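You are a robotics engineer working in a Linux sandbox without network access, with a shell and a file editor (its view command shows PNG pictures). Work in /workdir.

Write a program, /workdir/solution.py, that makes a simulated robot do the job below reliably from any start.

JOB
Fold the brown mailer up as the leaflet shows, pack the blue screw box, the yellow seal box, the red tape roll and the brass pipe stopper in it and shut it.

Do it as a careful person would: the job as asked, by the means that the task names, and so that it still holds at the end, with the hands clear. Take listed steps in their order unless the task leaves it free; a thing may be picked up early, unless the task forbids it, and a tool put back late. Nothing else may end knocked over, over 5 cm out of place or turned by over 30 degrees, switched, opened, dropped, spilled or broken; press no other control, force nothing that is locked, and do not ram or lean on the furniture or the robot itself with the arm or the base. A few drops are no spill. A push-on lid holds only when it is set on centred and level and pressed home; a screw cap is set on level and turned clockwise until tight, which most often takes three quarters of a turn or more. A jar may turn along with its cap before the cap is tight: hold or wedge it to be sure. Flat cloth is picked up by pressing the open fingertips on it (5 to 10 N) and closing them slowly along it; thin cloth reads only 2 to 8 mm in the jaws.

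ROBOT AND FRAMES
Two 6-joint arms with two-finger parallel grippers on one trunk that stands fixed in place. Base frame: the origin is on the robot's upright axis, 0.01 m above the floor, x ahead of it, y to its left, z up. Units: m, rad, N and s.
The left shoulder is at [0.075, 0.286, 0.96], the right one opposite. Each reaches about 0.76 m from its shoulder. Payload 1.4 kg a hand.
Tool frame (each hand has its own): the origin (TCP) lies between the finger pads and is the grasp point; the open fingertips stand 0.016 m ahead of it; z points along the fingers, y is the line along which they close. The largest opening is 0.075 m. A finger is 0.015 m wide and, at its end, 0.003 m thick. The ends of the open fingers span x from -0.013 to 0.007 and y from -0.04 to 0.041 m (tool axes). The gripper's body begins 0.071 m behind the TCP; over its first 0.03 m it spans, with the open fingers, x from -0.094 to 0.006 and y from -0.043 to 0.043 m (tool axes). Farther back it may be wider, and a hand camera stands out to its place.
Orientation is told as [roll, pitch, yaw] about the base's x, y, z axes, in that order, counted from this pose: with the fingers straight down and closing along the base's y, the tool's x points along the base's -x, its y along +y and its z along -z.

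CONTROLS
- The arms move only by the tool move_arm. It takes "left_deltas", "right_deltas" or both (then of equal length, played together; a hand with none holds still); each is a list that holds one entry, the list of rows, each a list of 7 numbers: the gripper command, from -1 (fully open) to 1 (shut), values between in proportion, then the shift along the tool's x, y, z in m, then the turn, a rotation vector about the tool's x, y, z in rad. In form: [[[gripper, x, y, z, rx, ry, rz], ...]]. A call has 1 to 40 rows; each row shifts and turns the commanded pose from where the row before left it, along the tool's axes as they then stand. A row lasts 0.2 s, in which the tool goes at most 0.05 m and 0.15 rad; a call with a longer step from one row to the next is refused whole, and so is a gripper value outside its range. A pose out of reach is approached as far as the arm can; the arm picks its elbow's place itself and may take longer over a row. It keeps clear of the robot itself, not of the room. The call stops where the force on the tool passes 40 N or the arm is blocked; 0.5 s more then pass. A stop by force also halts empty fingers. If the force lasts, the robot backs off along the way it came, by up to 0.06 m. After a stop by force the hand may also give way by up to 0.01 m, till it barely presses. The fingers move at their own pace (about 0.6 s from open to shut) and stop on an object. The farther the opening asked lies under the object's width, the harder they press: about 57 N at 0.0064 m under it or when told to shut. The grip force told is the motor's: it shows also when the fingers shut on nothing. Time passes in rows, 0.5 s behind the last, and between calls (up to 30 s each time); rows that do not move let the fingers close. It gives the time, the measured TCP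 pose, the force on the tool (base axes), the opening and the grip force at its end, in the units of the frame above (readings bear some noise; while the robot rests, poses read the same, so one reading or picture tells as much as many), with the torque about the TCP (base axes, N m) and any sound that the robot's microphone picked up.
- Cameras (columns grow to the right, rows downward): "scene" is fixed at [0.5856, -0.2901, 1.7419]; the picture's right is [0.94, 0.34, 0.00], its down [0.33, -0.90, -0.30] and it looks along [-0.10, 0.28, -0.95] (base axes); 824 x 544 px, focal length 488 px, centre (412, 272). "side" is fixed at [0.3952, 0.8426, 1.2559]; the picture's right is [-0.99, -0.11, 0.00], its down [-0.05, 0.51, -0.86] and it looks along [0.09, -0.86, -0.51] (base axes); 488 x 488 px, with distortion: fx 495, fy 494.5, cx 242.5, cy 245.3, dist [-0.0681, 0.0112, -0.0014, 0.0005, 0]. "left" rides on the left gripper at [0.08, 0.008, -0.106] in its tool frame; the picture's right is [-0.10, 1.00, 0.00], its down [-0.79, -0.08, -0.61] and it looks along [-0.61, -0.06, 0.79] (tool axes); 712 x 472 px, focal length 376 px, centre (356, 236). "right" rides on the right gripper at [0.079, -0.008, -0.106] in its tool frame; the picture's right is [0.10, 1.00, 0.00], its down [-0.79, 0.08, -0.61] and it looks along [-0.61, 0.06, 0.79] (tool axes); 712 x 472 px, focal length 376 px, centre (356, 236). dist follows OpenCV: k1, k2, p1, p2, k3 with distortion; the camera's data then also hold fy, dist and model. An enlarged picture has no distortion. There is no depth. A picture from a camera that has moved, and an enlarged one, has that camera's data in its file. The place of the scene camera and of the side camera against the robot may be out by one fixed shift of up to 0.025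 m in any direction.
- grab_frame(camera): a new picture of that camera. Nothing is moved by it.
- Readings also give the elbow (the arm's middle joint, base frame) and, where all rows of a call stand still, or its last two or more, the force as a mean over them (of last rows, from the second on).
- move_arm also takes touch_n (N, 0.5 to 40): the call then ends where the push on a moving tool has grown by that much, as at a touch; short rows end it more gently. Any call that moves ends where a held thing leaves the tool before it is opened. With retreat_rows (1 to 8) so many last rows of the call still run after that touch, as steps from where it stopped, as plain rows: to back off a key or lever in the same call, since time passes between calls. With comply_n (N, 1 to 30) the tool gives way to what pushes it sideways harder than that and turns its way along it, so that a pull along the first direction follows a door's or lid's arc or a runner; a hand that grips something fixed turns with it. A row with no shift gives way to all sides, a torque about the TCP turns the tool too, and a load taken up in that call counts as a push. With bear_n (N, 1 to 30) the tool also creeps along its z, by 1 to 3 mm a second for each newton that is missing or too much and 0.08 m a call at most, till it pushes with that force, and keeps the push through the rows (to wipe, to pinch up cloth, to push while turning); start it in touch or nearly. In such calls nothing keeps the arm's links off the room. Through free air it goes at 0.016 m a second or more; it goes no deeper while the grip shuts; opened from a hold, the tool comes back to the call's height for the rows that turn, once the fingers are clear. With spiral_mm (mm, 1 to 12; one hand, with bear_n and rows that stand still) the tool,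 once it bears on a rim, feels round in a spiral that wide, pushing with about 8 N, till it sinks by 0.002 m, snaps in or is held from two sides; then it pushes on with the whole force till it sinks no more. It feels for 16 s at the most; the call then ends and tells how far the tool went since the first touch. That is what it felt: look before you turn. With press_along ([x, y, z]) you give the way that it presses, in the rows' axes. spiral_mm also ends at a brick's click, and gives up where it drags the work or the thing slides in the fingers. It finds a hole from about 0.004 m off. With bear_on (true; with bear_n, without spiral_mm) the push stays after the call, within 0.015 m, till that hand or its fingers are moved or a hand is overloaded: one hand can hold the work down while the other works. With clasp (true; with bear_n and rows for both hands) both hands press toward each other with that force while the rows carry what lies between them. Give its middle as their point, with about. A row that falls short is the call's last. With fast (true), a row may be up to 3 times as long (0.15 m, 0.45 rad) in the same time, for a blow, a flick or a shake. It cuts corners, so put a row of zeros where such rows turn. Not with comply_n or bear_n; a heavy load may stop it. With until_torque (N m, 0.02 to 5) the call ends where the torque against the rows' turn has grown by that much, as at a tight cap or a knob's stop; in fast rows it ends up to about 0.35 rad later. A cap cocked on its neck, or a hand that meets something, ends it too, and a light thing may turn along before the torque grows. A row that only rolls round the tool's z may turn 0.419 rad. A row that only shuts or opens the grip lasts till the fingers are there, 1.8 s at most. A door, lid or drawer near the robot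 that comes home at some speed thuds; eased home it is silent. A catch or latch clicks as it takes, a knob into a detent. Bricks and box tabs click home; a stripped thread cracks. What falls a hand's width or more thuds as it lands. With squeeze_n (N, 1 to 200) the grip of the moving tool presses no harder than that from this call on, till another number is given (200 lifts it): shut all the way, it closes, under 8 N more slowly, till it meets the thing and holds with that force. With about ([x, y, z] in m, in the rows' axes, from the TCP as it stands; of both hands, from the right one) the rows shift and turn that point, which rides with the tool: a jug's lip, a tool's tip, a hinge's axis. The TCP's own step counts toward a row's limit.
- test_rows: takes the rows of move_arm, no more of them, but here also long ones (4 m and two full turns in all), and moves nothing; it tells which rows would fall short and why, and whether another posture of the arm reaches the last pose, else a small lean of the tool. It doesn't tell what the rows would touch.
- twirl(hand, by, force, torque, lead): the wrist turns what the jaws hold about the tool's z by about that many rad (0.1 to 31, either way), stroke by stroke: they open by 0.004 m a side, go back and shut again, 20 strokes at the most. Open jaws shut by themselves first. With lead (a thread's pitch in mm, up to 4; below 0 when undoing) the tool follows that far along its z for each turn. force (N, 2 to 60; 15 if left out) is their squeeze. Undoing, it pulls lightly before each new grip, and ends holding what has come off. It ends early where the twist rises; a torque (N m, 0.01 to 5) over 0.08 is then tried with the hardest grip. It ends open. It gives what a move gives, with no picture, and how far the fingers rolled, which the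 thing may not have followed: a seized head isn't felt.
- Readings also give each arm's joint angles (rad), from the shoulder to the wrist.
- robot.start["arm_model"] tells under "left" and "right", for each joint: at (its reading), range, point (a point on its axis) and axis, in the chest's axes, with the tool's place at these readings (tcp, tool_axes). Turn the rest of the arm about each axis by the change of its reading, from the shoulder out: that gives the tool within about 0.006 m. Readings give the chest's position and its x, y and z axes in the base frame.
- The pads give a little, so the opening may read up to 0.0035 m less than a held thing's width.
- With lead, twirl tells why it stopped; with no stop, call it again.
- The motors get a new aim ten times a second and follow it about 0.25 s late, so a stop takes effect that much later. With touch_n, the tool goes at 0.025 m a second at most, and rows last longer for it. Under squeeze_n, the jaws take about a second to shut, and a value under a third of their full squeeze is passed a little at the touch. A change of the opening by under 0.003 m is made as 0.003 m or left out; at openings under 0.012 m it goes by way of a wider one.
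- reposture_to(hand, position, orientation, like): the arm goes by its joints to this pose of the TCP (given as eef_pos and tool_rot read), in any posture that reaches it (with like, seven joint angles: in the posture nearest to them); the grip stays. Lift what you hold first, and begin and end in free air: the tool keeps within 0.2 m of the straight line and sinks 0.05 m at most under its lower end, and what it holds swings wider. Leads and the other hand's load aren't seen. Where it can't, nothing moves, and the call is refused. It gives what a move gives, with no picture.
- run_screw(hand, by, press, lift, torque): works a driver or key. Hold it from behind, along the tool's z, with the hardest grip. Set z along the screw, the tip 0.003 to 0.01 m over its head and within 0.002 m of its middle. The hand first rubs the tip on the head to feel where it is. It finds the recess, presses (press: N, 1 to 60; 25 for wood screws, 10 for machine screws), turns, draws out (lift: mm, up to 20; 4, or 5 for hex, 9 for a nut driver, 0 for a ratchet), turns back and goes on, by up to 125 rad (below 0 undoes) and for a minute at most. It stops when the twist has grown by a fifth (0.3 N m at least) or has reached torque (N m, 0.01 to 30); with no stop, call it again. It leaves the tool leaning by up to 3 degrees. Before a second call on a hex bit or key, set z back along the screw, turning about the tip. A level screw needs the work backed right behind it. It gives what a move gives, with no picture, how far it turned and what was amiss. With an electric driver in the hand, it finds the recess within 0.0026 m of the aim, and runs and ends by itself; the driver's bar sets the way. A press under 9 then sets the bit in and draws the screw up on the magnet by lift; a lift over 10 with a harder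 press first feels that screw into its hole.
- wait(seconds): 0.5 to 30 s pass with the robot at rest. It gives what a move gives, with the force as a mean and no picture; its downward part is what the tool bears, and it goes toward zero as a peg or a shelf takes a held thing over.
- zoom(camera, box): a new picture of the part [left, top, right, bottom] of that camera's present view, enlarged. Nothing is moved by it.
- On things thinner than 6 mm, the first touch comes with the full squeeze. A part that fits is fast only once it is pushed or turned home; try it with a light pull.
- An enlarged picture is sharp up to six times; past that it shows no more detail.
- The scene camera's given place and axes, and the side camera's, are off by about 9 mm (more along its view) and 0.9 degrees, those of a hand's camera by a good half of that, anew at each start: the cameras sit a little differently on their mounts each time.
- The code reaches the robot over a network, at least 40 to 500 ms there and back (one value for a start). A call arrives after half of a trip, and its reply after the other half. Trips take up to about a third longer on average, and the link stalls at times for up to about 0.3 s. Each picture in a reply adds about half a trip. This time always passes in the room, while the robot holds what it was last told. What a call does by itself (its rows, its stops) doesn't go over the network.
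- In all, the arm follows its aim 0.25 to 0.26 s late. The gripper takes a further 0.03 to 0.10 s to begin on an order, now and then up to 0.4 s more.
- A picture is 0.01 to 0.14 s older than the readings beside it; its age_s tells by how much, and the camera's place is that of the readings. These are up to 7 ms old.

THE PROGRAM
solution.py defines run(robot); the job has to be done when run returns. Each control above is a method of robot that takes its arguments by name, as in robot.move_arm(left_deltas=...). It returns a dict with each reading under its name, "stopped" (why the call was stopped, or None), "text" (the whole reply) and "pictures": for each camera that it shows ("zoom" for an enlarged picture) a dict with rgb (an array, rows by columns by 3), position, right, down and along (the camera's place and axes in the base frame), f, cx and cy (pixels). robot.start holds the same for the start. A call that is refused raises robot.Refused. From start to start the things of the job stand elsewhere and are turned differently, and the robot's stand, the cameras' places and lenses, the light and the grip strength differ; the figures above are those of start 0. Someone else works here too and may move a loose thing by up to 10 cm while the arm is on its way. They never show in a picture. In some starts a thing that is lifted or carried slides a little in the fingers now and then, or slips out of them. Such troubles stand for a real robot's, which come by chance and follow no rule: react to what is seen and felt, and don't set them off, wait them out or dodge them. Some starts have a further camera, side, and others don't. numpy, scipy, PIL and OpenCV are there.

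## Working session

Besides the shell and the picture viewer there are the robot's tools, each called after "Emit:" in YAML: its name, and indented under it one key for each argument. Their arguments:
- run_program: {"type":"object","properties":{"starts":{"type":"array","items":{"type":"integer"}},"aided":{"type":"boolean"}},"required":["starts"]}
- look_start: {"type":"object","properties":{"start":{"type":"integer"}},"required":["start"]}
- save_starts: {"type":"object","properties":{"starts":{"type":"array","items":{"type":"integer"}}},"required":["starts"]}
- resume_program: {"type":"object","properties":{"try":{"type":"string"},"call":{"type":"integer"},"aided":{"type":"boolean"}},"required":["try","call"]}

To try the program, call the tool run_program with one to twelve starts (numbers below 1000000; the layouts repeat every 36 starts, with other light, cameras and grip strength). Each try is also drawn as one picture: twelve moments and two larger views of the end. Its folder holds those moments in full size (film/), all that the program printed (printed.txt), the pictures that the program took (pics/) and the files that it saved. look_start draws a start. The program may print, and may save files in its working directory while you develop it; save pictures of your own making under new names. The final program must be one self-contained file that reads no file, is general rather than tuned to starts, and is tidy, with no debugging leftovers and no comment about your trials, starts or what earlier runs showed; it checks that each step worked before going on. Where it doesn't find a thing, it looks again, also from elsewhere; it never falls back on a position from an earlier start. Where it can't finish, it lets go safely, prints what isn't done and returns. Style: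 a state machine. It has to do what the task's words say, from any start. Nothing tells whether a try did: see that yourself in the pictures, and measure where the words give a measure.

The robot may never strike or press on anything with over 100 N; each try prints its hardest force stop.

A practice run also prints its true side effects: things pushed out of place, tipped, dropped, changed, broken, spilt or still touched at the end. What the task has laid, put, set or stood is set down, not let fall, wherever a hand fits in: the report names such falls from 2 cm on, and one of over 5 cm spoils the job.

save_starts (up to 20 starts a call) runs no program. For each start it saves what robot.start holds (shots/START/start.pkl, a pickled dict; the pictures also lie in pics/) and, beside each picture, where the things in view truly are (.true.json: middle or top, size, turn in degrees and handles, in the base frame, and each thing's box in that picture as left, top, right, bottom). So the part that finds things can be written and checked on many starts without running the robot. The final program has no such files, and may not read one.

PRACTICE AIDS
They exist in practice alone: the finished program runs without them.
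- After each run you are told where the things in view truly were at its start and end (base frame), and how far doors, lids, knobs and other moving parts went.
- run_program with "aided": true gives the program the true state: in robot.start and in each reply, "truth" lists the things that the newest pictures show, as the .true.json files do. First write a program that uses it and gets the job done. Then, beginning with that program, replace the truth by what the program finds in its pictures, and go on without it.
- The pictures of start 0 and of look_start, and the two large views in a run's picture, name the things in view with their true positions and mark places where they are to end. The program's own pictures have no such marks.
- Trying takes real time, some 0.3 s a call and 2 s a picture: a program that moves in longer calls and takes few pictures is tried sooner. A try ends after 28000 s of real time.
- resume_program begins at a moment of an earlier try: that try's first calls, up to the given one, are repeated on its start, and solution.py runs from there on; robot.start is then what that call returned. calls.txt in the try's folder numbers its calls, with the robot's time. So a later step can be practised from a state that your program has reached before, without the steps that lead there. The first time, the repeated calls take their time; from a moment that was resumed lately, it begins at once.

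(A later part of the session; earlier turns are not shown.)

```bash
cd /workdir && cat src/60_hands.py
```

```text
# ---------------------------------------------------------------- choosing hands and places

FACE = CARD / 2 + .1    # of the card above its middle
HOVER = 60
OVERHANG = 50           # how far a corner of the base may stand out beyond what is known to be table
TIGHT, EASY = .06, .13  # of a hand's ease
DRAGGED = np.array([(195, 0, 0), (130, 0, 0), (55, 0, 0), (55, -90, 0), (40, 90, 0), (60, 175, 0)])     # spots on the blank
GAUGING = [(-40, 0, 130, 0, -10, 0), (0, 0, 70, 60, -10, 0), (0, 0, 60, -60, -10, 0), (0, 0, 70, 0, -35, 0),
           (-30, 0, 70, 0, -10, 35), (-30, 0, 70, 0, -10, -35), (-100, 60, 60, 0, 0, 0), (-100, -60, 60, 0, 0, 0)]


@dataclass
class Jaws:
    """A hand that works across a crease: it closes in the x-z plane of a frame on the mailer."""
    cell: Cell
    side: str
    local: np.ndarray
    flip: int       # the camera is on this side along the crease
    pitch: float    # the fingers point this far along the crease
    trim: np.ndarray = field(default_factory=lambda: np.zeros(3))
    ease: float = 0
    partners: list = ()     # the other hand's bearings for what it does meanwhile

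    @property
    def frame(self):
        return self.cell.place @ self.local @ shift(*self.trim)

    @property
    def arm(self):
        return self.cell.arms[self.side]

    def __call__(self, tilt, width, finger, x, z, force=(0, 0), grip=None, y=0):
        """The step with the tip of the inner (-1) or outer (1) finger, or their middle (0), at x and z.

        With no tilt the fingers point along -z; a positive tilt turns them toward x.
        """
        down = np.array([sin(tilt), 0, -cos(tilt)])
        pose = axes(np.array([x, y, z]) - 5 * abs(sin(self.pitch)) * down,
                    self.flip * (Y * cos(self.pitch) - down * sin(self.pitch)),
                    down * cos(self.pitch) + Y * sin(self.pitch))
        at = self.arm.tip + Y * self.flip * finger * width / 2
        return Step(self.frame @ pose @ shift(*-at), width if grip is None else grip,
                    self.frame[:3, :3] @ [force[0], 0, force[1]], at)

    def on_flap(self, angle, radius, push=0, grip=0, y=0):
        """The step with the fingers on both faces of the flap, this far from its crease."""
        return self(angle - 90, CARD, 0, radius * cos(angle), radius * sin(angle), (0, -push), grip, y)

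    def sweeping(self, name, angle, share=1., out=0, grip=None, radius=38, lean=0):
        """The step with one fingertip pushing the flap's back and the other one closing in behind its parent."""
        push = share * moment(name, angle, self.cell.angles.get(name, 0)) / radius
        force = push * np.array([-np.interp(angle, (120, 160), (1, 0)) * sin(angle), max(0, cos(angle))])
        z = radius * sin(angle) + FACE - 4 * max(0, cos(angle)) + 3 * force[1]      # the parent gives way
        return self(-90 - lean, max(6, z + np.interp(angle, (80, 100, 120), (20, 10, 1.5))) / cos(lean), -1,
                    radius * cos(angle) + FACE + out, z, force, grip).folding({name: max(0, angle)})

    def palming(self, width, point, push, tilt=0):
        """The step with the edge of the palm pressing down, and a little inward, on a point."""
        step = self(tilt, width, 0, 0, 0, (-push / 5, -push))
        return replace(step.moved(shift(*apply(self.frame, point) - apply(step.pose, PALM))), at=PALM)

    def palm(self):
        return apply(inv(self.frame) @ self.arm.pose(), PALM)

    def move(self, steps, **options):
        self.cell.move({self.side: steps}, **options)

    def tip(self, finger=0):
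        return apply(inv(self.frame) @ self.arm.pose(), self.arm.tip + Y * self.flip * finger * self.arm.width / 2)

    def lag(self, step):
        """The shift by which the fingertips have stayed behind a step."""
        return shift(*apply(step.pose, TIP) - apply(self.arm.pose(), TIP))

    def tilt(self):
        x, _, z = (inv(self.frame) @ self.arm.pose())[:3, 1] * self.flip
        return np.arctan2(z, x) / DEG

    def force(self):
        return -self.arm.force @ self.frame[:3, :3]

    def expect(self, thickness=CARD, slack=4):
        """Makes sure that the fingers hold something of this thickness."""
        if not max(.9, thickness - slack) < self.arm.width < thickness + slack:
            raise Setback(f'the {self.side} hand does not hold what it should')

    def land(self, tilt, width, finger, x, z=FACE, y=0):
        """Sets the fingertips down on the work and corrects its height by what they find."""
        self.move([self(tilt, width, finger, x, z + 6, y=y)])
        for _ in range(3):
            goal = self(tilt, width, finger, x, z - 1, (0, -7), y=y)
            self.move([self(tilt, width, finger, x, z, y=y), goal], pace=4)
            above = self.tip()[2] - apply(inv(self.frame) @ goal.pose, self.arm.tip)[2]
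            self.trim[2] += np.clip(above - 1, -6, 6)
            if self.force()[2] < -5:
                return
        raise Setback('the fingertips find nothing to stand on')


def first_leg(start, goal, gap):
    """Where a thing is first drawn to on a way to its goal that leaves it a gap, or None if there is no such way."""
    need = min(0, gap(start)) - 8
    for x, y in ((0, 0), (-30, 0), (0, 30), (0, -30), (-45, 35)):
        middle = shift(x, y) @ between(start, goal, .5)
        if all(gap(between(middle, end, part)) >= need for part, end in product((0, .25, .5, .75), (start, goal))):
            return middle if x or y else goal
    return None


def free_places(start, wish, gap, count, spacing=.25, turns=(0,), fits=lambda place: True):
    """So many places about the wished one, the nearest first, to which a thing can be drawn with its gap above 0."""
    offsets = np.array(list(product(range(-260, 201, 10), range(-320, 321, 16), turns)))
    need, given = min(0, gap(start)) - 1, [np.full(3, np.inf)]
    for x, y, yaw in offsets[np.argsort(norm(offsets * (1, 1, 4)), kind='stable')]:
        place, away = shift(x, y) @ wish @ turn(2, yaw * DEG), np.array([x, y, 4 * yaw])
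        if (norm(given - away).min() > 9 + spacing * norm(away) and fits(place) and gap(place) >= need
                and first_leg(start, place, gap) is not None):
            given.append(away)
            yield place
            if len(given) > count:
                return


def grips(name):
    """Where along its crease a flap can be taken: the front wall has a notch in its middle."""
    return [crease(name, along=along) for along in ((-30, 30, -55, 55) if name == 'front wall' else (0,))]


class Hands(Cell):
    """Chooses the hands for a piece of work, and brings the mailer to where they reach it."""

    station = None      # x, y and heading about which the present work is best reached

    def options(self, frames, steps, sides=SIDES, pitches=range(-40, 41, 10), flips=(1, -1), beside=None, first=BLADES):
        """The hands and their bearings, beginning with those that make the steps most comfortably."""
        rated = []
        for side, local, flip, pitch in product(sides, frames, flips, pitches):
            jaws = Jaws(self, side, local, flip, pitch)
            jaws.ease = self.ease(side, steps(jaws), beside, first)
            rated.append(jaws)
        return sorted(rated, key=lambda jaws: abs(jaws.pitch - np.mean(pitches)) / 600 * (jaws.ease > EASY)
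                      - min(jaws.ease, .2) - jaws.ease / 100 - (jaws.ease > EASY))

    def within_reach(self, plan):
        """The hand that plan chooses; before that, the mailer is moved if the hand would be cramped."""
        jaws = plan()
        for _ in range(2):
            if jaws.ease >= TIGHT or not self.bring(lambda: plan().ease, max(0, jaws.ease) + .02, jaws.ease < 0):
                break
            jaws = plan()
        if jaws.ease < 0:
            raise Setback('the hands do not reach the work')
        return jaws

    def choose(self, frames, steps, partner=None, **choices):
        """The best hand for these steps; partner gives, for a hand and its steps, the other one's bearings beside it."""
        def plan():
            options = self.options(frames, steps, **choices)
            options = [jaws for rank, jaws in enumerate(options)
                       if sum(better.side == jaws.side for better in options[:rank]) < 3]
            for jaws in options:
                if partner and jaws.ease >= 0:
                    jaws.partners = partner(jaws.side, steps(jaws))
                    jaws.ease = min(hand.ease for hand in [jaws, *jaws.partners])
                if jaws.ease > EASY:
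                    return jaws
            return max(options, key=lambda jaws: jaws.ease)
        jaws = self.within_reach(plan)
        self.park(other(jaws.side))
        return jaws

    def pressing(self, jaws):
        return [jaws(0, 60, 0, 0, 85), jaws(0, 60, 0, 0, FACE, (0, -22))]

    def presser(self, side, steps):
        """The best bearing of a hand to press the blank to the table while the one on this side makes its steps."""
        far = -np.sign(apply(inv(self.place), steps[-1].pose[:3, 3])[0])
        spots = [level(far * x, 5, 0, yaw) for x, yaw in product((45, 90, 125), range(0, 180, 45))]
        return self.options(spots, self.pressing, [other(side)], range(-40, 41, 20), beside=self.sweep(side, steps))[:1]

    def press(self, jaws):
        self.travel(jaws.side, self.pressing(jaws)[0])
        jaws.land(0, 60, 0, 0)
        jaws.move(self.pressing(jaws)[1:])

    def take(self, jaws, steps, thickness=CARD, squeeze=200):
        """Goes to the first of the steps, makes the others, and sees that the fingers then hold a wall."""
        self.travel(jaws.side, steps[0])
        jaws.move(steps[1:], squeeze=squeeze)
        jaws.expect(thickness)

    def withdraw(self, side):
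        """Eases a hand that presses on something, and lifts it off."""
        arm = self.arms[side]
        pose = arm.pose()
        inward = unit((arm.shoulder - pose[:3, 3]) * [1, 1, 0])
        ways = [[Step(shift(*way * far) @ pose, arm.width) for far in (2, 40, 80)]
                for way in (Z, -pose[:3, 2], Z + .4 * inward, Z + .4 * X)]
        self.move({side: max(ways, key=lambda steps: min(.05, self.ease(side, steps[1:], self.sweep(other(side)))))},
                  pace=20)

    def release(self, side, width):
        """Eases a hand that holds something, opens it and lifts it off."""
        arm = self.arms[side]
        self.move({side: [Step(arm.pose(), opening) for opening in [arm.opening] * 3 + [width] * 2]})
        self.withdraw(side)

    def along(self, step, name, angles):
        """The step moved along with a panel as the folds go on to these angles."""
        angles = {**step.angles, **angles}
        before, after = (self.place @ panel_frames({**self.angles, **folds})[NAMES.index(name)]
                         for folds in (step.angles, angles))
        return step.moved(after @ inv(before)).folding(angles)

    def blank_by_scene(self):
        """Where the scene camera shows the flat blank, or None."""
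        self.park(*SIDES)
        last, self.place = self.place, find_mailer(self.view('scene'), self.place, {}, 300, range(-180, 180, 5))
        fit = self.match(self.overhead(apply(self.place, (0, 60, 0)), 280), doubt=(30, 30, 30, 1, 1, 10))
        self.place = last
        return fit.place if fit.share > .6 and fit.matched.sum() > 100 else None

    def blank_by_hand(self):
        for view in self.overviews():
            fit = fit_mailer(view, find_mailer(view, self.place, {}, 300, range(-180, 180, 5)), {},
                             (30, 30, 30, 4, 4, 10), (), (30, 20, 14, 8, 4, 3, 3))
            if fit.share > .75 and fit.matched.sum() > 150:
                return fit.place
        raise Setback('the blank is not to be seen')

    def survey(self, count):
        """Finds the flat blank, and calibrates the arms and the cameras on so many pictures of it by each hand."""
        def taken(side):
            return sum(shot[0] == side for shot in self.shots)
        self.shots, seen = [], self.blank_by_scene()
        rough = self.blank_by_hand() if seen is None else seen
        self.place = level(*rough[:3, 3], heading(rough))
        for side, arm in self.arms.items():
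            for x, y, z, yaw, pitch, roll in GAUGING:
                away = (self.place[:3, 3] - arm.shoulder) * [1, 1, 0]
                step = Step(level(*self.place[:3, 3], heading(axes(X, away, Z)))
                            @ turn(1, pitch * DEG, (x + np.clip(norm(away), 320, 455) - norm(away), y, z))
                            @ turn(0, roll * DEG) @ turn(2, yaw * DEG) @ turn(1, np.pi), OPEN)
                steps = [step.moved(shift(far, arm.sign * far / 2, far / 4)) for far in range(0, 161, 20)]    # off the trunk
                steps = [step for step in steps if self.ease(side, [step]) > .1]
                if steps and taken(side) < count:
                    self.gauge(side, steps[0])
            self.park(side)
        self.height = self.place[2, 3]
        self.p('survey', [taken(side) for side in SIDES], fm(to_vector(self.place)[[0,1,2,5]],0), *[fm(np.std([to_vector(inv(a.tool(a.true_angles(s[1])))@self.place@s[2]@inv(a.mount)) for s in self.shots if s[0]==a.side]+[np.zeros(6)],0)[:3],1)+' |' for a in self.arms.values()])
        if min(map(taken, SIDES)) < count / 2:
            raise Setback('the hands saw too little of the blank')
        if seen is not None:
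            again = self.blank_by_scene()
            if again is None or norm(to_vector(inv(seen) @ again)[[0, 1, 5]]) > 4:
                raise Setback('the blank was moved')
            self.scene_error = self.place @ inv(seen) @ self.scene_error

    def map_table(self):
        """Finds the tray and the leaflet; the table is known to be there between them and the blank."""
        self.search(TRAY)
        points = [apply(self.place, EDGE_POINT), *(thing.outline() for thing in self.things.values())]
        leaflet = find_leaflet(self.view('scene'), self.place)
        if not len(leaflet) or norm(np.ptp(leaflet, axis=0)) < 400:
            leaflet = np.concatenate([leaflet, *(find_drawings(view, self.place) for view in self.overviews())])
        if len(leaflet):
            self.leaflet, self.lean = fence(leaflet), unit(leaflet.mean(0) - self.place[:3, 3]) / 2
            points.append(leaflet)
        self.table = fence(np.concatenate(points))

    def feel_tips(self, side):
        """Learns by touching the base how far the fingertips stand out."""
        jaws = self.choose([level(0, 0, 0, yaw) for yaw in (0, 90)], lambda jaws: [jaws(0, 30, 0, 0, z) for z in (0, 60)],
                           sides=[side], pitches=range(-30, 31, 15))
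        self.travel(side, jaws(0, 30, 0, 0, 40))
        jaws.land(0, 30, 0, 0)
        jaws.arm.tip, jaws.trim = jaws.arm.tip + jaws.trim, np.zeros(3)
        jaws.move([jaws(0, 30, 0, 0, z) for z in (5, HOVER)], pace=20)

    def rims(self):
        """Points all over the mailer as it is folded now, in its own frame."""
        return carried(panel_frames(self.angles)[EDGE_PANEL[::4]], EDGE_POINT[::4])

    def bring(self, rate=lambda: 1, least=0, keen=True):
        """Moves the mailer to the free place nearest to its station that rates well; tells whether there is one."""
        def gap(place):
            points = apply(place, rims)
            return min(self.clutter(points).min() - margin, box_distance(points - 20 * Z, *TRUNK[0]).min() - 15,
                       OVERHANG - outside(self.table, points[EDGE_PANEL[::4] == 0]).max())

        def rated(place):
            """The mailer will end up a little beside its goal, and that has to do as well."""
            rating = np.inf
            for x, y in ((0, 0), (6, 6), (-6, -6), (6, -6), (-6, 6)):
                self.place = shift(x, y) @ place
                rating = min(rating, rate() + TIGHT * bool(x)) if rating > best[0] else rating
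            return rating, place
        rims, start, best = self.rims(), self.place, (least, None)
        wish = level(*self.station[:2], self.height, self.station[2])
        for spacing, count, margin in ((.2, 80, 17), (.06, 500, 5))[:1 + keen]:
            for place in free_places(start, wish, gap, count, spacing, range(-42, 43, 6)):
                best = max(best, rated(place), key=lambda pair: pair[0])
                if best[0] > EASY:
                    break
            if best[0] >= TIGHT:
                break
        self.place, goal = start, best[1]
        self.p('bring', fm(to_vector(start)[[0,1,5]],0), '->', goal is not None and fm(to_vector(goal)[[0,1,5]],0), fm(best[0],2))
        for _ in range(5):
            if goal is None or norm(to_vector(inv(goal) @ self.place)[[0, 1, 5]] / (9, 9, 3)) < 1:
                break
            leg = first_leg(self.place, goal, gap)
            (self.tow if self.angles.get('front wall', 0) > 70 else self.slide)(goal if leg is None else leg)
            self.locate()
        return goal is not None

    def haul(self, paths, squeeze=200):
        """Takes hands through their steps, and on by as much as friction has held the soft arms back."""
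        def onward(side, step):
            return [step.moved(shift(*lags[side], (self.arms[side].force + step.force)[2] / STIFFNESS))]
        ends = {side: apply(path[-1].pose, TIP) for side, path in paths.items()}
        for _ in range(3):
            self.move(paths, pace=10, squeeze=squeeze)
            lags = {side: (end - apply(self.arms[side].pose(), TIP))[:2] for side, end in ends.items()}
            paths = {side: onward(side, path[-1]) for side, path in paths.items()}
            self.p(' lag', *[fm([*l,self.arms[s].force[2]],0)+' |' for s,l in lags.items()])
            if max(map(norm, lags.values())) < 3 or min(self.ease(*path) for path in paths.items()) < .01:
                break

    def slide(self, goal):
        """Drags the blank over the table with a fingertip of each hand, as far toward the goal as they reach."""
        def dragging(jaws):
            first = jaws(0, 10, 0, 0, FACE)
            places = [between(self.place, goal, part) for part in np.linspace(0, 1, 5)]
            track = [apply(place, jaws.local[:3, 3]) for place in places]
            return [first.back(70, 10)] + [
                replace(first.moved(shift(*point - track[0])), force=5 * unit(point - last) - 14 * Z, place=place)
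                for last, point, place in zip(track[:1] + track, track, places)]
        frames = panel_frames(self.angles)
        spots = [spot for spot in np.r_[DRAGGED, DRAGGED * [-1, 1, 1]]
                 if frames[panel_at(spot)][2, 2] > .999 and outside(self.table, apply(goal, spot)) < OVERHANG / 2]
        for share in (1, .6, .6, .6):
            goal = between(self.place, goal, share)
            able = [[jaws for spot in spots
                     for jaws in self.options([axes(spot, cross(apply(inv(self.place), arm.shoulder) - spot, Z), Z)],
                                              dragging, [side], range(-45, 16, 15), [1])[:1] if jaws.ease > TIGHT]
                    for side, arm in self.arms.items()]
            pairs = [(min(norm(left.local[:2, 3] - right.local[:2, 3]) / 1000, left.ease,
                          self.ease('right', dragging(right), self.sweep('left', dragging(left)))), left, right)
                     for left, right in product(*able)]
            ease, *hands = max(pairs, key=lambda pair: pair[0], default=[0])
            if ease > .1:
                break
        else:
            raise Setback('the hands cannot drag the blank')
        self.p('slide', share, fm(ease,2), *[(jaws.local[:2, 3], jaws.pitch) for jaws in hands])
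        self.park('right')
        for jaws in hands:
            self.travel(jaws.side, dragging(jaws)[0])
            jaws.land(0, 10, 0, 0)
        self.haul({jaws.side: dragging(jaws)[1:] for jaws in hands})
        self.place = goal
        for side in SIDES:
            self.withdraw(side)

    def towing(self, frames, start, goal, grip, mailer):
        """The best hand, and its steps, to draw a thing from start to goal by a wall: angle, height and opening."""
        def steps(jaws):
            over, beside, held = (jaws.on_flap(angle, radius + more, 0, width)
                                  for more, width in ((55, opening), (0, opening), (0, 0)))
            return [replace(step.moved(place @ inv(start)), place=place if mailer else None) for step, place in
                    zip([over, beside, *[held] * 6, beside, over], [start, start, *places, goal, goal])]
        angle, radius, opening = grip
        places = [between(start, goal, part) for part in np.linspace(0, 1, 6)]
        jaws = self.options(frames, steps)[0]
        return jaws, steps(jaws)

    def draw(self, jaws, path, squeeze=200):
        self.park(other(jaws.side))
        self.take(jaws, path[:2] + path[2:3] * 4, squeeze=squeeze)
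        self.haul({jaws.side: path[3:-2]}, squeeze)
        jaws.move([Step(jaws.arm.pose(), path[-1].width)] * 2 + path[-1:], squeeze=squeeze)

    def tow(self, goal):
        """Draws the mailer by its standing front wall, as far toward the goal as one hand reaches."""
        for share in (1, .6, .6):
            goal = between(self.place, goal, share)
            jaws, path = self.towing(grips('front wall'), self.place, goal, (self.angles['front wall'], 40, 44), True)
            if jaws.ease > .02:
                self.p('tow', share, jaws.side, jaws.pitch, fm(jaws.ease,2))
                self.draw(jaws, path)
                self.place = goal
                return
        raise Setback('no hand can draw the mailer')
```

Emit:
run_program:
  starts: [1001,1008]
  aided: true

```text
start 1001: the program ran to its end; ended at 437 s after 161 calls; force stops 1, the hardest at 40 N; side effects: order box is still touched; order box front is still touched; picture: runs/130_start1001/film.png
truly, at the start (base frame, m): brown mailer middle [0.365, 0.048, 0.746], turned -21.0 degrees; blue screw box middle [0.683, -0.183, 0.756], turned 4.0 degrees; brown mailer inside top [0.367, 0.052, 0.747], turned -21.0 degrees; yellow seal box middle [0.621, -0.127, 0.756], turned 4.0 degrees; red tape roll middle [0.619, -0.249, 0.756], turned 0.0 degrees; brass pipe stopper middle [0.693, -0.256, 0.758], turned 0.0 degrees; brown mailer left outer wall middle [0.248, 0.094, 0.746], turned to -0.0 degrees (shut 90.0, open 0.0); brown mailer left front ear middle [0.226, 0.008, 0.746], turned to -0.0 degrees (shut 90.0, open 0.0); brown mailer left wall top middle [0.215, 0.107, 0.746], turned to 0.0 degrees (shut 90.0, open 0.0); brown mailer left inner wall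 middle [0.182, 0.119, 0.746], turned to 0.0 degrees (shut 90.0, open 0.0); brown mailer front wall middle [0.333, -0.035, 0.746], turned to 0.0 degrees (shut 90.0, open 0.0); brown mailer left back ear middle [0.29, 0.171, 0.746], turned to 0.0 degrees (shut 90.0, open 0.0); brown mailer back wall middle [0.398, 0.131, 0.746], turned to -0.0 degrees (shut 90.0, open 0.0); brown mailer left lid wing middle [0.331, 0.251, 0.746], turned to 0.0 degrees (shut 90.0, open 0.0); brown mailer right front ear middle [0.441, -0.075, 0.746], turned to -0.0 degrees (shut 90.0, open 0.0); brown mailer right outer wall middle [0.483, 0.002, 0.746], turned to -0.0 degrees (shut 90.0, open 0.0)
truly, at the end (base frame, m): brown mailer middle [0.359, 0.056, 0.746], turned -50.0 degrees; blue screw box middle [0.683, -0.183, 0.756], turned 4.0 degrees; brown mailer inside top [0.362, 0.059, 0.747], turned -50.0 degrees; yellow seal box middle [0.621, -0.127, 0.756], turned 4.0 degrees; red tape roll middle [0.619, -0.249, 0.756], turned 0.0 degrees; brass pipe stopper middle [0.693, -0.256, 0.758], turned 0.0 degrees; brown mailer front wall middle [0.292, 0.0, 0.753], turned to 13.4 degrees (shut 90.0, open 0.0); brown mailer right front ear middle [0.366, -0.088, 0.753], turned to 0.0 degrees (shut 90.0, open 0.0); brown mailer right outer wall middle [0.44, -0.041, 0.746], turned to 0.0 degrees (shut 90.0, open 0.0); brown mailer left front ear middle [0.219, 0.089, 0.753], turned to 0.0 degrees (shut 90.0, open 0.0); brown mailer right wall top middle [0.463, -0.068, 0.746], turned to 0.0 degrees (shut 90.0, open 0.0); brown mailer back wall middle [0.428, 0.113, 0.746], turned to 0.0 degrees (shut 90.0, open 0.0); brown mailer left outer wall middle [0.279, 0.153, 0.746], turned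 to 0.2 degrees (shut 90.0, open 0.0); brown mailer right inner wall middle [0.483, -0.093, 0.759], turned to 23.6 degrees (shut 90.0, open 0.0); brown mailer right back ear middle [0.499, 0.026, 0.756], turned to 24.6 degrees (shut 90.0, open 0.0); brown mailer left wall top middle [0.256, 0.181, 0.746], turned to -0.5 degrees (shut 90.0, open 0.0)
truly, parts that move: brown mailer left outer wall turns from 90 (shut) to 0 (open) degrees: -0 at the start, -0 to 0.2 on the way, 0.2 at the end; brown mailer left front ear turns from 90 (shut) to 0 (open) degrees: -0 at the start, -0 to -0 on the way, 0 at the end; brown mailer left wall top turns from 90 (shut) to 0 (open) degrees: 0 at the start, -0.5 to 0.2 on the way, -0.5 at the end; brown mailer left inner wall turns from 90 (shut) to 0 (open) degrees: 0 at the start, 0 to 43.8 on the way, 17.2 at the end; brown mailer front wall turns from 90 (shut) to 0 (open) degrees: 0 at the start, 0 to 13.4 on the way, 13.4 at the end; brown mailer left back ear turns from 90 (shut) to 0 (open) degrees: 0 at the start, 0 to 50.8 on the way, 25 at the end; brown mailer back wall turns from 90 (shut) to 0 (open) degrees: -0 at the start, -0.1 to -0 on the way, 0 at the end; brown mailer left lid wing turns from 90 (shut) to 0 (open) degrees: 0 at the start, 0 to 0.5 on the way, 0.5 at the end
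Setback in lift_edges: stopped in row 12 (left hand): the force on the tool passed its limit at 40 N (the readings are from after the stop); the commanded pose is now the measured one

start 1008: the program ran to its end; ended at 1130 s after 382 calls; force stops 0; side effects: order tray was pushed out of place; picture: runs/130_start1008/film.png
truly, at the start (base frame, m): brown mailer middle [0.387, 0.088, 0.747], turned -18.0 degrees; blue screw box middle [0.653, -0.206, 0.758], turned -65.0 degrees; brown mailer inside top [0.388, 0.092, 0.749], turned -18.0 degrees; yellow seal box middle [0.685, -0.127, 0.758], turned -65.0 degrees; red tape roll middle [0.57, -0.169, 0.758], turned -69.0 degrees; brass pipe stopper middle [0.589, -0.241, 0.76], turned -69.0 degrees; brown mailer left outer wall middle [0.267, 0.126, 0.747], turned to -0.0 degrees (shut 90.0, open 0.0); brown mailer left front ear middle [0.251, 0.039, 0.747], turned to -0.0 degrees (shut 90.0, open 0.0); brown mailer left wall top middle [0.232, 0.137, 0.747], turned to 0.0 degrees (shut 90.0, open 0.0); brown mailer front wall middle [0.36, 0.004, 0.747], turned to 0.0 degrees (shut 90.0, open 0.0); brown mailer left back ear middle [0.304, 0.206, 0.747], turned to 0.0 degrees (shut 90.0, open 0.0); brown mailer back wall middle [0.414, 0.173, 0.747], turned to -0.0 degrees (shut 90.0, open 0.0); brown mailer left inner wall middle [0.199, 0.148, 0.747], turned to 0.0 degrees (shut 90.0, open 0.0); brown mailer right outer wall middle [0.507, 0.05, 0.747], turned to -0.0 degrees (shut 90.0, open 0.0); brown mailer left lid wing middle [0.339, 0.288, 0.747], turned to 0.0 degrees (shut 90.0, open 0.0); brown mailer right front ear middle [0.47, -0.03, 0.747], turned to -0.0 degrees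 (shut 90.0, open 0.0)
truly, at the end (base frame, m): brown mailer middle [0.376, 0.094, 0.747], turned -90.0 degrees; blue screw box middle [0.515, -0.14, 0.758], turned -63.0 degrees; brown mailer inside top [0.38, 0.094, 0.749], turned -90.0 degrees; yellow seal box middle [0.556, -0.065, 0.758], turned -66.0 degrees; red tape roll middle [0.441, -0.105, 0.758], turned -70.0 degrees; brass pipe stopper middle [0.459, -0.177, 0.76], turned -70.0 degrees; green order tray middle [0.509, -0.116, 0.757], turned -70.0 degrees; brown mailer right lid wing middle [0.433, -0.012, 0.867], turned to 0.3 degrees (shut 90.0, open 0.0); brown mailer right back ear middle [0.407, 0.004, 0.779], turned to 89.5 degrees (shut 90.0, open 0.0); brown mailer right wall top middle [0.375, 0.004, 0.812], turned to 89.1 degrees (shut 90.0, open 0.0); brown mailer right outer wall middle [0.375, 0.001, 0.78], turned to 89.6 degrees (shut 90.0, open 0.0); brown mailer right inner wall middle [0.375, 0.008, 0.78], turned to 90.3 degrees (shut 90.0, open 0.0); brown mailer right front ear middle [0.344, 0.004, 0.778], turned to 89.5 degrees (shut 90.0, open 0.0); brown mailer lid middle [0.434, 0.094, 0.867], turned to -0.4 degrees (shut 90.0, open 0.0); brown mailer back wall middle [0.432, 0.094, 0.78], turned to 89.4 degrees (shut 90.0, open 0.0); brown mailer tuck flap middle [0.435, 0.094, 0.951], turned to 0.0 degrees (shut 90.0, open 0.0)
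truly, parts that move: brown mailer left outer wall turns from 90 (shut) to 0 (open) degrees: -0 at the start, -0.2 to 90.5 on the way, 89.6 at the end; brown mailer left front ear turns from 90 (shut) to 0 (open) degrees: -0 at the start, -24.2 to 159.6 on the way, 89.5 at the end; brown mailer left wall top turns from 90 (shut) to 0 (open) degrees: 0 at the start, -3.5 to 91.2 on the way, 90.1 at the end; brown mailer front wall turns from 90 (shut) to 0 (open) degrees: 0 at the start, 0 to 146.8 on the way, 89.8 at the end; brown mailer left back ear turns from 90 (shut) to 0 (open) degrees: 0 at the start, 0 to 160.1 on the way, 89.5 at the end; brown mailer back wall turns from 90 (shut) to 0 (open) degrees: -0 at the start, -0.2 to 89.4 on the way, 89.4 at the end; brown mailer left inner wall turns from 90 (shut) to 0 (open) degrees: 0 at the start, 0 to 136.2 on the way, 89.3 at the end; brown mailer right outer wall turns from 90 (shut) to 0 (open) degrees: -0 at the start, -0.1 to 90.5 on the way, 89.6 at the end
Setback in pack_goods: the right hand does not hold what it should
```

```bash
cd /workdir && cat src/20_arm.py && python3 ed.py ease move send travel find_way room locate recognise match
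```

```text
# ---------------------------------------------------------------- arms

SIDES = ('left', 'right')
OPEN = 75
TIP = np.array([0, 0, 17.2])
PALM = np.array([7, 0, -66.])
SERVO = np.array([250, 300, 200, 12.8, 12.8, 10.2])         # N m / rad
STRAIN = .31        # rad; a joint that gives way much farther counts as blocked
STIFFNESS = 3.5     # N / mm of a hand that presses straight down
FLEX = np.array([.04, .04, .04, .35, .45, .4]) * DEG        # behind the motors, per N m
HOME = np.array([0, 14, 92, 74, 90, 0]) * DEG               # here the tool's place reads about true
PLAY = np.array([.1, .1, .15, .2, .2, .2]) * DEG
MASSES = [(1, 1.47, (0, 0, 130)), (2, .98, (120, 0, 55)), (3, .47, (60, 0, 50)),
          (4, .4, (35, 0, 0)), (5, .75, (5, 0, 75))]
TRUNK = [((-200, -432, 790), (166, 432, 882)), ((-140, -40, 0), (5, 40, 2000))]
FINGER = np.array([(1, 1, 12, 3), (3, 3, -4, 4), (-17, 3, -4, 4), (0, 6, -22, 6), (-33, 6, -22, 6),
                   (-2, 8, -40, 8), (-25, 8, -40, 8), (-49, 8, -40, 8), (-5, 11, -58, 11),
                   (-45, 11, -58, 11), (-85, 11, -62, 11), (-3, 13, -76, 12), (-45, 13, -76, 12),
                   (-87, 13, -76, 12)], float)
ENDS, BLADES = 3, 17      # so many of an arm's balls, the first ones, cover its load and fingertips, and its blades
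CAMERA = 53             # the number of the ball that covers its camera


@dataclass
class Step:
    """Where the tool shall truly be, and the force that it shall exert with its point `at`."""
    pose: np.ndarray
    width: float
    force: np.ndarray = field(default_factory=lambda: np.zeros(3))
    at: np.ndarray = field(default_factory=lambda: TIP)
    angles: dict = field(default_factory=dict)      # the folds that have changed by this step
    place: np.ndarray = None                        # where the mailer has been drawn to by then

    def moved(self, by):
        return replace(self, pose=by @ self.pose)

    def back(self, distance, width):
        return replace(self, pose=self.pose @ shift(z=-distance), width=width, force=np.zeros(3))

    def folding(self, angles):
        return replace(self, angles=angles)


def rod(a, b, radius, count):
    return np.c_[np.linspace(a, b, count), np.full(count, radius)]


WRIST = np.r_[rod((-44, 0, -105), (-44, 0, -170), 30, 4), rod((0, 0, -125), (60, 0, -125), 8, 4), [(89, 0, -118, 24)]]
LIMBS = [(3, rod((74, 0, 45), (74, 0, 85), 32, 3)), (3, rod((0, 0, 0), (40, 0, 50), 38, 3)),
         (2, rod((10, 0, 60), (215, 0, 60), 35, 7)), (1, rod((0, 0, 90), (0, 0, 264), 42, 5))]


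def hand_balls(width, load=0):
    half = np.r_[FINGER + [0, width / 2, 0, 0], [(x, y, -76, 12) for x in (-3, -30, -60, -87) for y in (10, 32)]]
    return np.r_[[(0, 0, 6, load)], np.stack([half, half * [1, -1, 1, 1]], 1).reshape(-1, 4), WRIST]


def carried(frames, point):
    return (frames[..., :3, :3] @ np.asarray(point, float)[..., None])[..., 0] + frames[..., :3, 3]


class Arm:
    """Kinematics, give and calibration of one arm; all of it works on stacks of poses too."""

    def __init__(self, side, start):
        self.side = side
        self.sign = 1 if side == 'left' else -1
        self.shoulder = np.array([60, 300 * self.sign, 960.])
        self.low, self.high = np.delete(start['arm_model'][side]['range'], 2, 0).T
        self.offset, self.flex, self.tip = np.zeros(6), FLEX, TIP
        self.drift = np.zeros(3)        # by which the tool stands beside where the joints put it
        self.note(start)
        self.mount = inv(self.read) @ camera_pose(start['pictures'][side])
        self.drawn_mount = self.mount.copy()
        self.order, self.opening, self.squeeze = self.read, self.width, 200
        self.load = 0       # radius of the thing that the hand carries

    def note(self, reply):
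        def reading(name):
            return np.array(reply[f'{self.side}_{name}'])
        self.read = shift(*reading('eef_pos') * 1000)
        self.read[:3, :3] = Rotation.from_euler('xyz', reading('tool_rot')).as_matrix() * [-1, 1, -1]
        self.force, self.torque = reading('ft_force'), reading('wrist_torque')
        self.width = float(reading('width')) * 1000

    def links(self, q):
        s, q = self.sign, np.moveaxis(q, -1, 0)
        out = [turn(2, -s * q[0], self.shoulder)]
        for step in (turn(1, q[1], (20, 0, 0)), turn(1, q[2] - np.pi / 2, (0, 0, 264)),
                     turn(1, q[3], (245, 0, 60)), turn(2, s * (q[4] - np.pi / 2), (74, 0, 0)),
                     turn(1, np.pi / 2) @ turn(2, -s * q[5]), shift(44, 0, 166.3)):
            out.append(out[-1] @ step)
        return out

    def tool(self, q):
        return self.links(q)[-1]

    def joints(self, pose):
        s, x, z = self.sign, pose[..., :3, 0], pose[..., :3, 2]
        wrist = pose[..., :3, 3] - 44 * x - 166.3 * z - self.shoulder
        outward = unit(wrist * [1, 1, 0])
        across = cross(Z, outward)
        lean = np.clip(dot(z, across), -1, 1)
        link = unit(z - lean[..., None] * across)
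        under = cross(across, link)
        far, high = dot(wrist - 74 * link, outward) - 20, (wrist - 74 * link)[..., 2]
        upper, fore = 264, np.hypot(245, 60)
        bend = np.arccos(np.clip((far ** 2 + high ** 2 - upper ** 2 - fore ** 2) / (2 * upper * fore), -1, 1))
        second = np.arctan2(far, high) - np.arctan2(fore * np.sin(bend), upper + fore * np.cos(bend))
        third = bend + np.arctan2(60, 245)
        return np.stack([-s * np.arctan2(outward[..., 1], outward[..., 0]), second, third,
                         np.arctan2(-link[..., 2], dot(link, outward)) - second - third + np.pi / 2,
                         np.pi / 2 + s * np.arcsin(lean),
                         -s * np.arctan2(dot(cross(under, x), z), dot(under, x))], -1)

    def leeway(self, q):
        """How far, in rad, the joints are from their stops and the elbow from being stretched."""
        return np.minimum(np.minimum(q - self.low, self.high - q).min(-1), (q[..., 2] - .5) / 2)

    def torques(self, links, point, force, torque=(0, 0, 0)):
        s = self.sign
        lines = [(2, -s), (1, 1), (1, 1), (1, 1), (2, s), (2, -s)]
        return np.stack([k * dot(link[..., :3, i], cross(point - link[..., :3, 3], force) / 1000 + torque)
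                         for link, (i, k) in zip(links, lines)], -1)

    def sag(self, q, load=0.):
        """What the joints truly stand at beyond their readings."""
        links = self.links(q)
        for k, mass, centre in MASSES:
            load = load + self.torques(links, carried(links[k], centre), -9.81 * mass * Z) * (np.arange(6) <= k)
        return self.offset + self.flex * load + PLAY * np.tanh(load / .2)

    def drifted(self, pose, q, sign):
        """The joint angles for a pose with the drift added or taken off; less of it is left as the elbow stretches."""
        share = np.minimum(1, 45 * np.sin(q[..., 2:3] / 2 - .12) / max(norm(self.drift), 1))
        return self.joints(turn(0, np.zeros(q.shape[:-1]), sign * share * self.drift) @ pose)

    def undrifted(self, pose):
        return self.drifted(pose, self.drifted(pose, self.joints(pose), -1), -1)

    def true_angles(self, q, load=0.):
        return self.drifted(self.tool(q + self.sag(q, load)), q, 1)

    def pose(self, loaded=True):
        """The tool's true pose by the last readings."""
        q = self.joints(self.read)
        load = self.torques(self.links(q), self.read[:3, 3], self.force, self.torque)
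        return self.tool(self.true_angles(q, load * loaded))

    def aim(self, steps):
        """For each step the true joint angles, and those that have to be ordered for it."""
        poses = np.array([step.pose for step in steps])
        q = self.joints(poses)
        load = self.torques(self.links(q), carried(poses, [step.at for step in steps]),
                            -np.array([step.force for step in steps]))
        load /= np.maximum(1, abs(load / SERVO).max(-1, keepdims=True) / STRAIN)
        return q, self.undrifted(poses) - self.sag(q, load) - load / SERVO

    def balls(self, q, width):
        """Centres and radii of balls that cover the arm, from the fingertips up."""
        parts, links = [(6, hand_balls(width, self.load)), *LIMBS], self.links(q)
        return (np.concatenate([carried(links[k][..., None, :, :], part[:, :3]) for k, part in parts], -2),
                np.concatenate([part[:, 3] for _, part in parts]))
# 50
    def ease(self, side, steps, beside=None, first=BLADES):
        """How comfortably a hand can make these steps, its first balls touching the work; below 0 it cannot."""
        arm, width = self.arms[side], max(step.width for step in steps)
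        leeway = arm.leeway(arm.undrifted(np.array([step.pose for step in steps])) - arm.offset).min()
        if leeway < -.05:
            return leeway - 1
        true, ordered = arm.aim(steps)
        ease = min(leeway, arm.leeway(ordered).min(), self.room(side, (true, ordered), width, beside) / 150)
        return ease if ease < 0 else min(ease, *(self.clearance(side, *part, first) / 20 for part in zip(true, steps)))

# 50
    def move(self, paths, pace=12, spin=6, squeeze=200):
        """Takes each hand named in paths through its steps."""
        orders = {}
        for side, steps in paths.items():
            arm = self.arms[side]
            true, q = arm.aim(steps)
            if arm.leeway(q).min() < -.12 or self.room(side, (true, q), steps[0].width, None) < -10:
                raise Setback(f'the {side} arm cannot make this move')
            poses = arm.tool(np.clip(q, arm.low + .005, arm.high - .005))
            orders[side] = [(pose, step.width) for pose, step in zip(poses, steps)]
        self.send(orders, pace, spin, squeeze)

# 60
    def move(self, steps, **options):
        self.cell.move({self.side: steps}, **options)

# 50
    def send(self, orders, pace, spin, squeeze):
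        """Plays lists of (pose, opening), one for each hand, with at most pace and spin to a row."""
        marks = {side: [(self.arms[side].order, None)] for side in orders}
        for k in range(max(map(len, orders.values()))):
            goals = {side: path[min(k, len(path) - 1)] for side, path in orders.items()}
            ways = [to_vector(inv(marks[side][-1][0]) @ goals[side][0]) for side in orders]
            count = int(max(max(norm(way[:3]) / pace, norm(way[3:]) / spin) for way in ways) - 1e-6) + 1
            for side, (pose, opening) in goals.items():
                marks[side] += [(between(marks[side][-1][0], pose, (i + 1) / count), opening) for i in range(count)]
        rows = {side + '_deltas': [[[float(np.clip(1 - 2 * opening / OPEN, -1, 1)),
                                     *(to_vector(inv(last) @ pose) * np.repeat([.001, DEG], 3)).tolist()]
                                    for (last, _), (pose, opening) in zip(path, path[1:41])]]
                for side, path in marks.items()}
        reply = self.call('move_arm', **rows, squeeze_n=squeeze)
        trouble = reply['stopped'] or 'out of reach' in reply['text'] and 'a pose was out of reach'
        eased = (not any(arm.load for arm in self.arms.values())        # card that gives way feels like a loss
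                 and re.search(r'row (\d+).*left the tool', trouble or ''))
        done = int(eased[1]) if eased else 40
        rest = {side: path[done + 1:] or path[-1:] for side, path in marks.items()}
        for side, arm in self.arms.items():
            if side in marks:
                arm.order, arm.opening = marks[side][:done + 1][-1]
                arm.squeeze = squeeze
            if reply['stopped'] or trouble and side in marks:
                rest.setdefault(side, [(arm.order, arm.opening)])
                arm.order = arm.read
        if trouble and not eased:
            raise Setback(trouble)
        if eased or max(map(len, marks.values())) > done + 1:
            self.send(rest, pace, spin, squeeze)

# 50
    def travel(self, side, step, squeeze=200):
        """Takes a hand through free air to a step."""
        arm = self.arms[side]
        for margin in (15, 5):
            if (path := self.find_way(side, step, margin)) is not None:
                self.send({side: [(pose, step.width) for pose in arm.tool(path)]}, 48, 8.4, squeeze)
                if norm(to_vector(inv(arm.order) @ arm.read) / np.repeat([8, 3], 3)) > 1 + arm.load:
                    arm.order = arm.read
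                return
        raise Setback(f'the {side} arm finds no free way')

# 50
    def find_way(self, side, step, margin):
        """The shortest way, as joint angles, on which a hand gets to a step with this margin all round, or None."""
        arm, beside = self.arms[side], self.sweep(other(side))
        ends = np.array([arm.joints(arm.order), arm.aim([step])[1][0]])
        hand = Step(step.pose, max(arm.width, step.width))

        def free(q):
            true = arm.true_angles(q)
            return np.array([self.room(side, (true, q), hand.width, beside), self.clearance(side, true, hand),
                             arm.leeway(q).min() * 500, 500 - abs(arm.tool(q)[..., 1, 3]).max()])

        def raised(q, height, lean):
            pose = arm.tool(q)
            inward = unit((arm.shoulder - pose[:3, 3]) * [1, 1, 0]) * lean
            return np.clip(arm.joints(shift(*(inward + Z) * height) @ pose), arm.low + .05, arm.high - .05)

        def leg(a, b):
            return np.linspace(marks[a], marks[b], int(abs(marks[b] - marks[a]).max() / .07) + 2)[1:]
        need, chance = np.minimum(margin, np.minimum(*map(free, ends)) - [2, 2, 2, 30]), np.random.default_rng(margin)
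        marks = [raised(*how) for how in product([*ends, ends.mean(0)], (50, 110, 180), (.2, 1))]
        marks += [q + chance.normal(0, spread, 6) for q, spread in product(marks, (.15, .3, .45, .6))]
        marks = np.array([*ends, *(q for q in marks if all(free(q) >= need))])
        apart = cdist(marks, marks, w=(4, 4, 3, 1, 1, .3))
        queue, reached = [(apart[0, k] + apart[k, 1], apart[0, k], [0, k]) for k in range(1, len(marks))], {0}
        heapify(queue)
        while queue:
            _, far, route = heappop(queue)
            if route[-1] not in reached and all(free(leg(*route[-2:])) >= need):
                if route[-1] == 1:
                    return np.concatenate(list(map(leg, route, route[1:])))
                reached.add(route[-1])
                for k, more in enumerate(apart[route[-1]]):
                    heappush(queue, (far + more + apart[k, 1], far + more, route + [k]))
        return None

# 50
    def room(self, side, q, width, beside):
        """The least distance of the arm, at its true and its read angles, from the trunk, itself and the balls beside it."""
        centres, radii = self.arms[side].balls(np.array(q), width)
        nearest = np.min([box_distance(centres, *box) for box in TRUNK], 0)
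        if beside:
            apart = [(cdist(own.reshape(-1, 3), others) - beside[1]).min(1) for own, others in zip(centres, beside[0])]
            nearest = np.minimum(nearest, np.reshape(apart, nearest.shape) - 4)
        upper_arm = norm(centres[0, ..., -5:, :] - centres[0][..., [CAMERA], :]).min() - radii[-1] - radii[CAMERA]
        return min((nearest - radii).min(), upper_arm)

# 50
    def locate(self, free=None):
        """Finds the mailer again, with both hands out of the way."""
        if not any(self.recognise(view, free) for view in self.views(apply(self.place, (0, 50, 30)), 260)):
            raise Setback('the mailer is not to be seen')

# 50
    def recognise(self, view, free=None):
        """Brings the mailer's place, and the free angles, up to date; tells whether the view shows the mailer."""
        for doubt in (1, 4):
            fit = self.match(view, free, doubt=(10, 10, doubt, .15 * doubt, .15 * doubt, 4))
            if fit.share >= .5 and fit.matched.sum() >= 40:
                self.place = fit.place
                self.angles.update({name: fit.angles[name] for name in free or () if fit.matched[family(name)].sum() > 5})
                return True
        return False

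# 50
    def match(self, view, free=None, doubt=(10, 10, 1, .15, .15, 4)):
        """The best fit of the mailer to a view; free names panels and the angles that they may have."""
        flat, fits = level(*self.place[:2, 3], self.height, heading(self.place)), []
        for reach, turns in ((0, [0]), (45, range(-12, 13, 2)), (150, range(-40, 41, 2))):
            place, angles = find_mailer(view, flat, self.angles, reach, turns) if reach else flat, dict(self.angles)
            if free:
                place = fit_mailer(view, place, angles, doubt, (), (14, 8, 4)).place
                for name, choices in free.items():
                    angles[name] = find_angle(view, place, angles, name, choices)
            fits.append(fit_mailer(view, place, angles, doubt, list(free or ()), (14, 8, 4, 3, 3)[bool(free):]))
            if fits[-1].share > .75:
                break
        return max(fits, key=lambda fit: fit.share * fit.matched.sum() ** .5)
```

```bash
cd /workdir && cat sl; ./sl 130_start1001 lift_edges 100 150; grep -n 'bring\|survey\|slide' runs/130_start1001/log.txt
```

```text
#!/bin/sh
# sl RUNDIRGLOB STATE [lines] [cols]
sed -n "/== .* $2/,\$p" runs/$1/log.txt | grep -v "travel err\|^ lag" | sed 's/ blue:.*//; s/ (the readings.*//' | cut -c1-${4:-130} | head -${3:-20}
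== 100 lift_edges
V7 c101 0.99/541 d 0 -0 0 0 | 
choose left 1 30 -165 0 0 ease 0.13
V8 c103 0.91/120 d -1 -3 -1 -1 | 
V9 c113 0.90/152 d -1 2 0 -0 liw=17/55 | liw17
V10 c115 0.99/544 d 2 0 1 0 | liw17
choose right -1 10 165 0 0 ease 0.33
V11 c117 0.92/197 d 3 -0 -3 -0 | 
V12 c125 0.93/203 d 0 -0 1 0 riw=24/53 | riw24
V13 c127 0.98/538 d -2 0 3 0 | liw17
choose right 1 -30 -90 80 0 ease 0.14
V14 c129 0.86/160 d -0 1 0 -1 | liw17
V15 c137 0.93/171 d 3 -1 0 1 lbe=26/26 | lbe25 liw17
V16 c139 0.98/552 d 3 -1 -1 0 | lbe25 liw17
choose left 1 10 90 80 0 ease 0.20
V17 c142 0.78/141 d 2 1 -0 -0 | riw24
V18 c150 0.79/145 d -2 -1 1 -0 rbe=25/29 | rbe25 riw24
V19 c153 0.97/567 d -3 -0 -0 0 | lbe25 liw17
choose left -1 0 30 -56 0 ease 0.31
V20 c155 0.92/136 d 1 -1 1 0 | rbe25 riw24
  c160 STOP stopped in row 12 (left hand): the force on the tool passed its limit at 40 N
!! 160 stopped in row 12 (left hand): the force on the tool passed its limit at 40 N
   at lift_edges stand lift _told move move move send send
S21 c161 failed fw13 rbe25 riw24 @1 2 -2 y1 t0
3:survey [3, 3] 364 49 747 -21 0.4 0.6 0.5 | 0.4 0.7 0.3 |
7:bring 364 49 -21 -> 355 62 -50 1.00
8:slide 1 0.31 (array([-60., 175.]), -15) (array([195.,   0.]), -30)
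13:slide 1 0.31 (array([-60., 175.]), -15) (array([195.,   0.]), -15)
19:survey [7, 8] 354 60 747 -50 0.4 0.6 0.9 | 0.6 0.9 0.6 |
```

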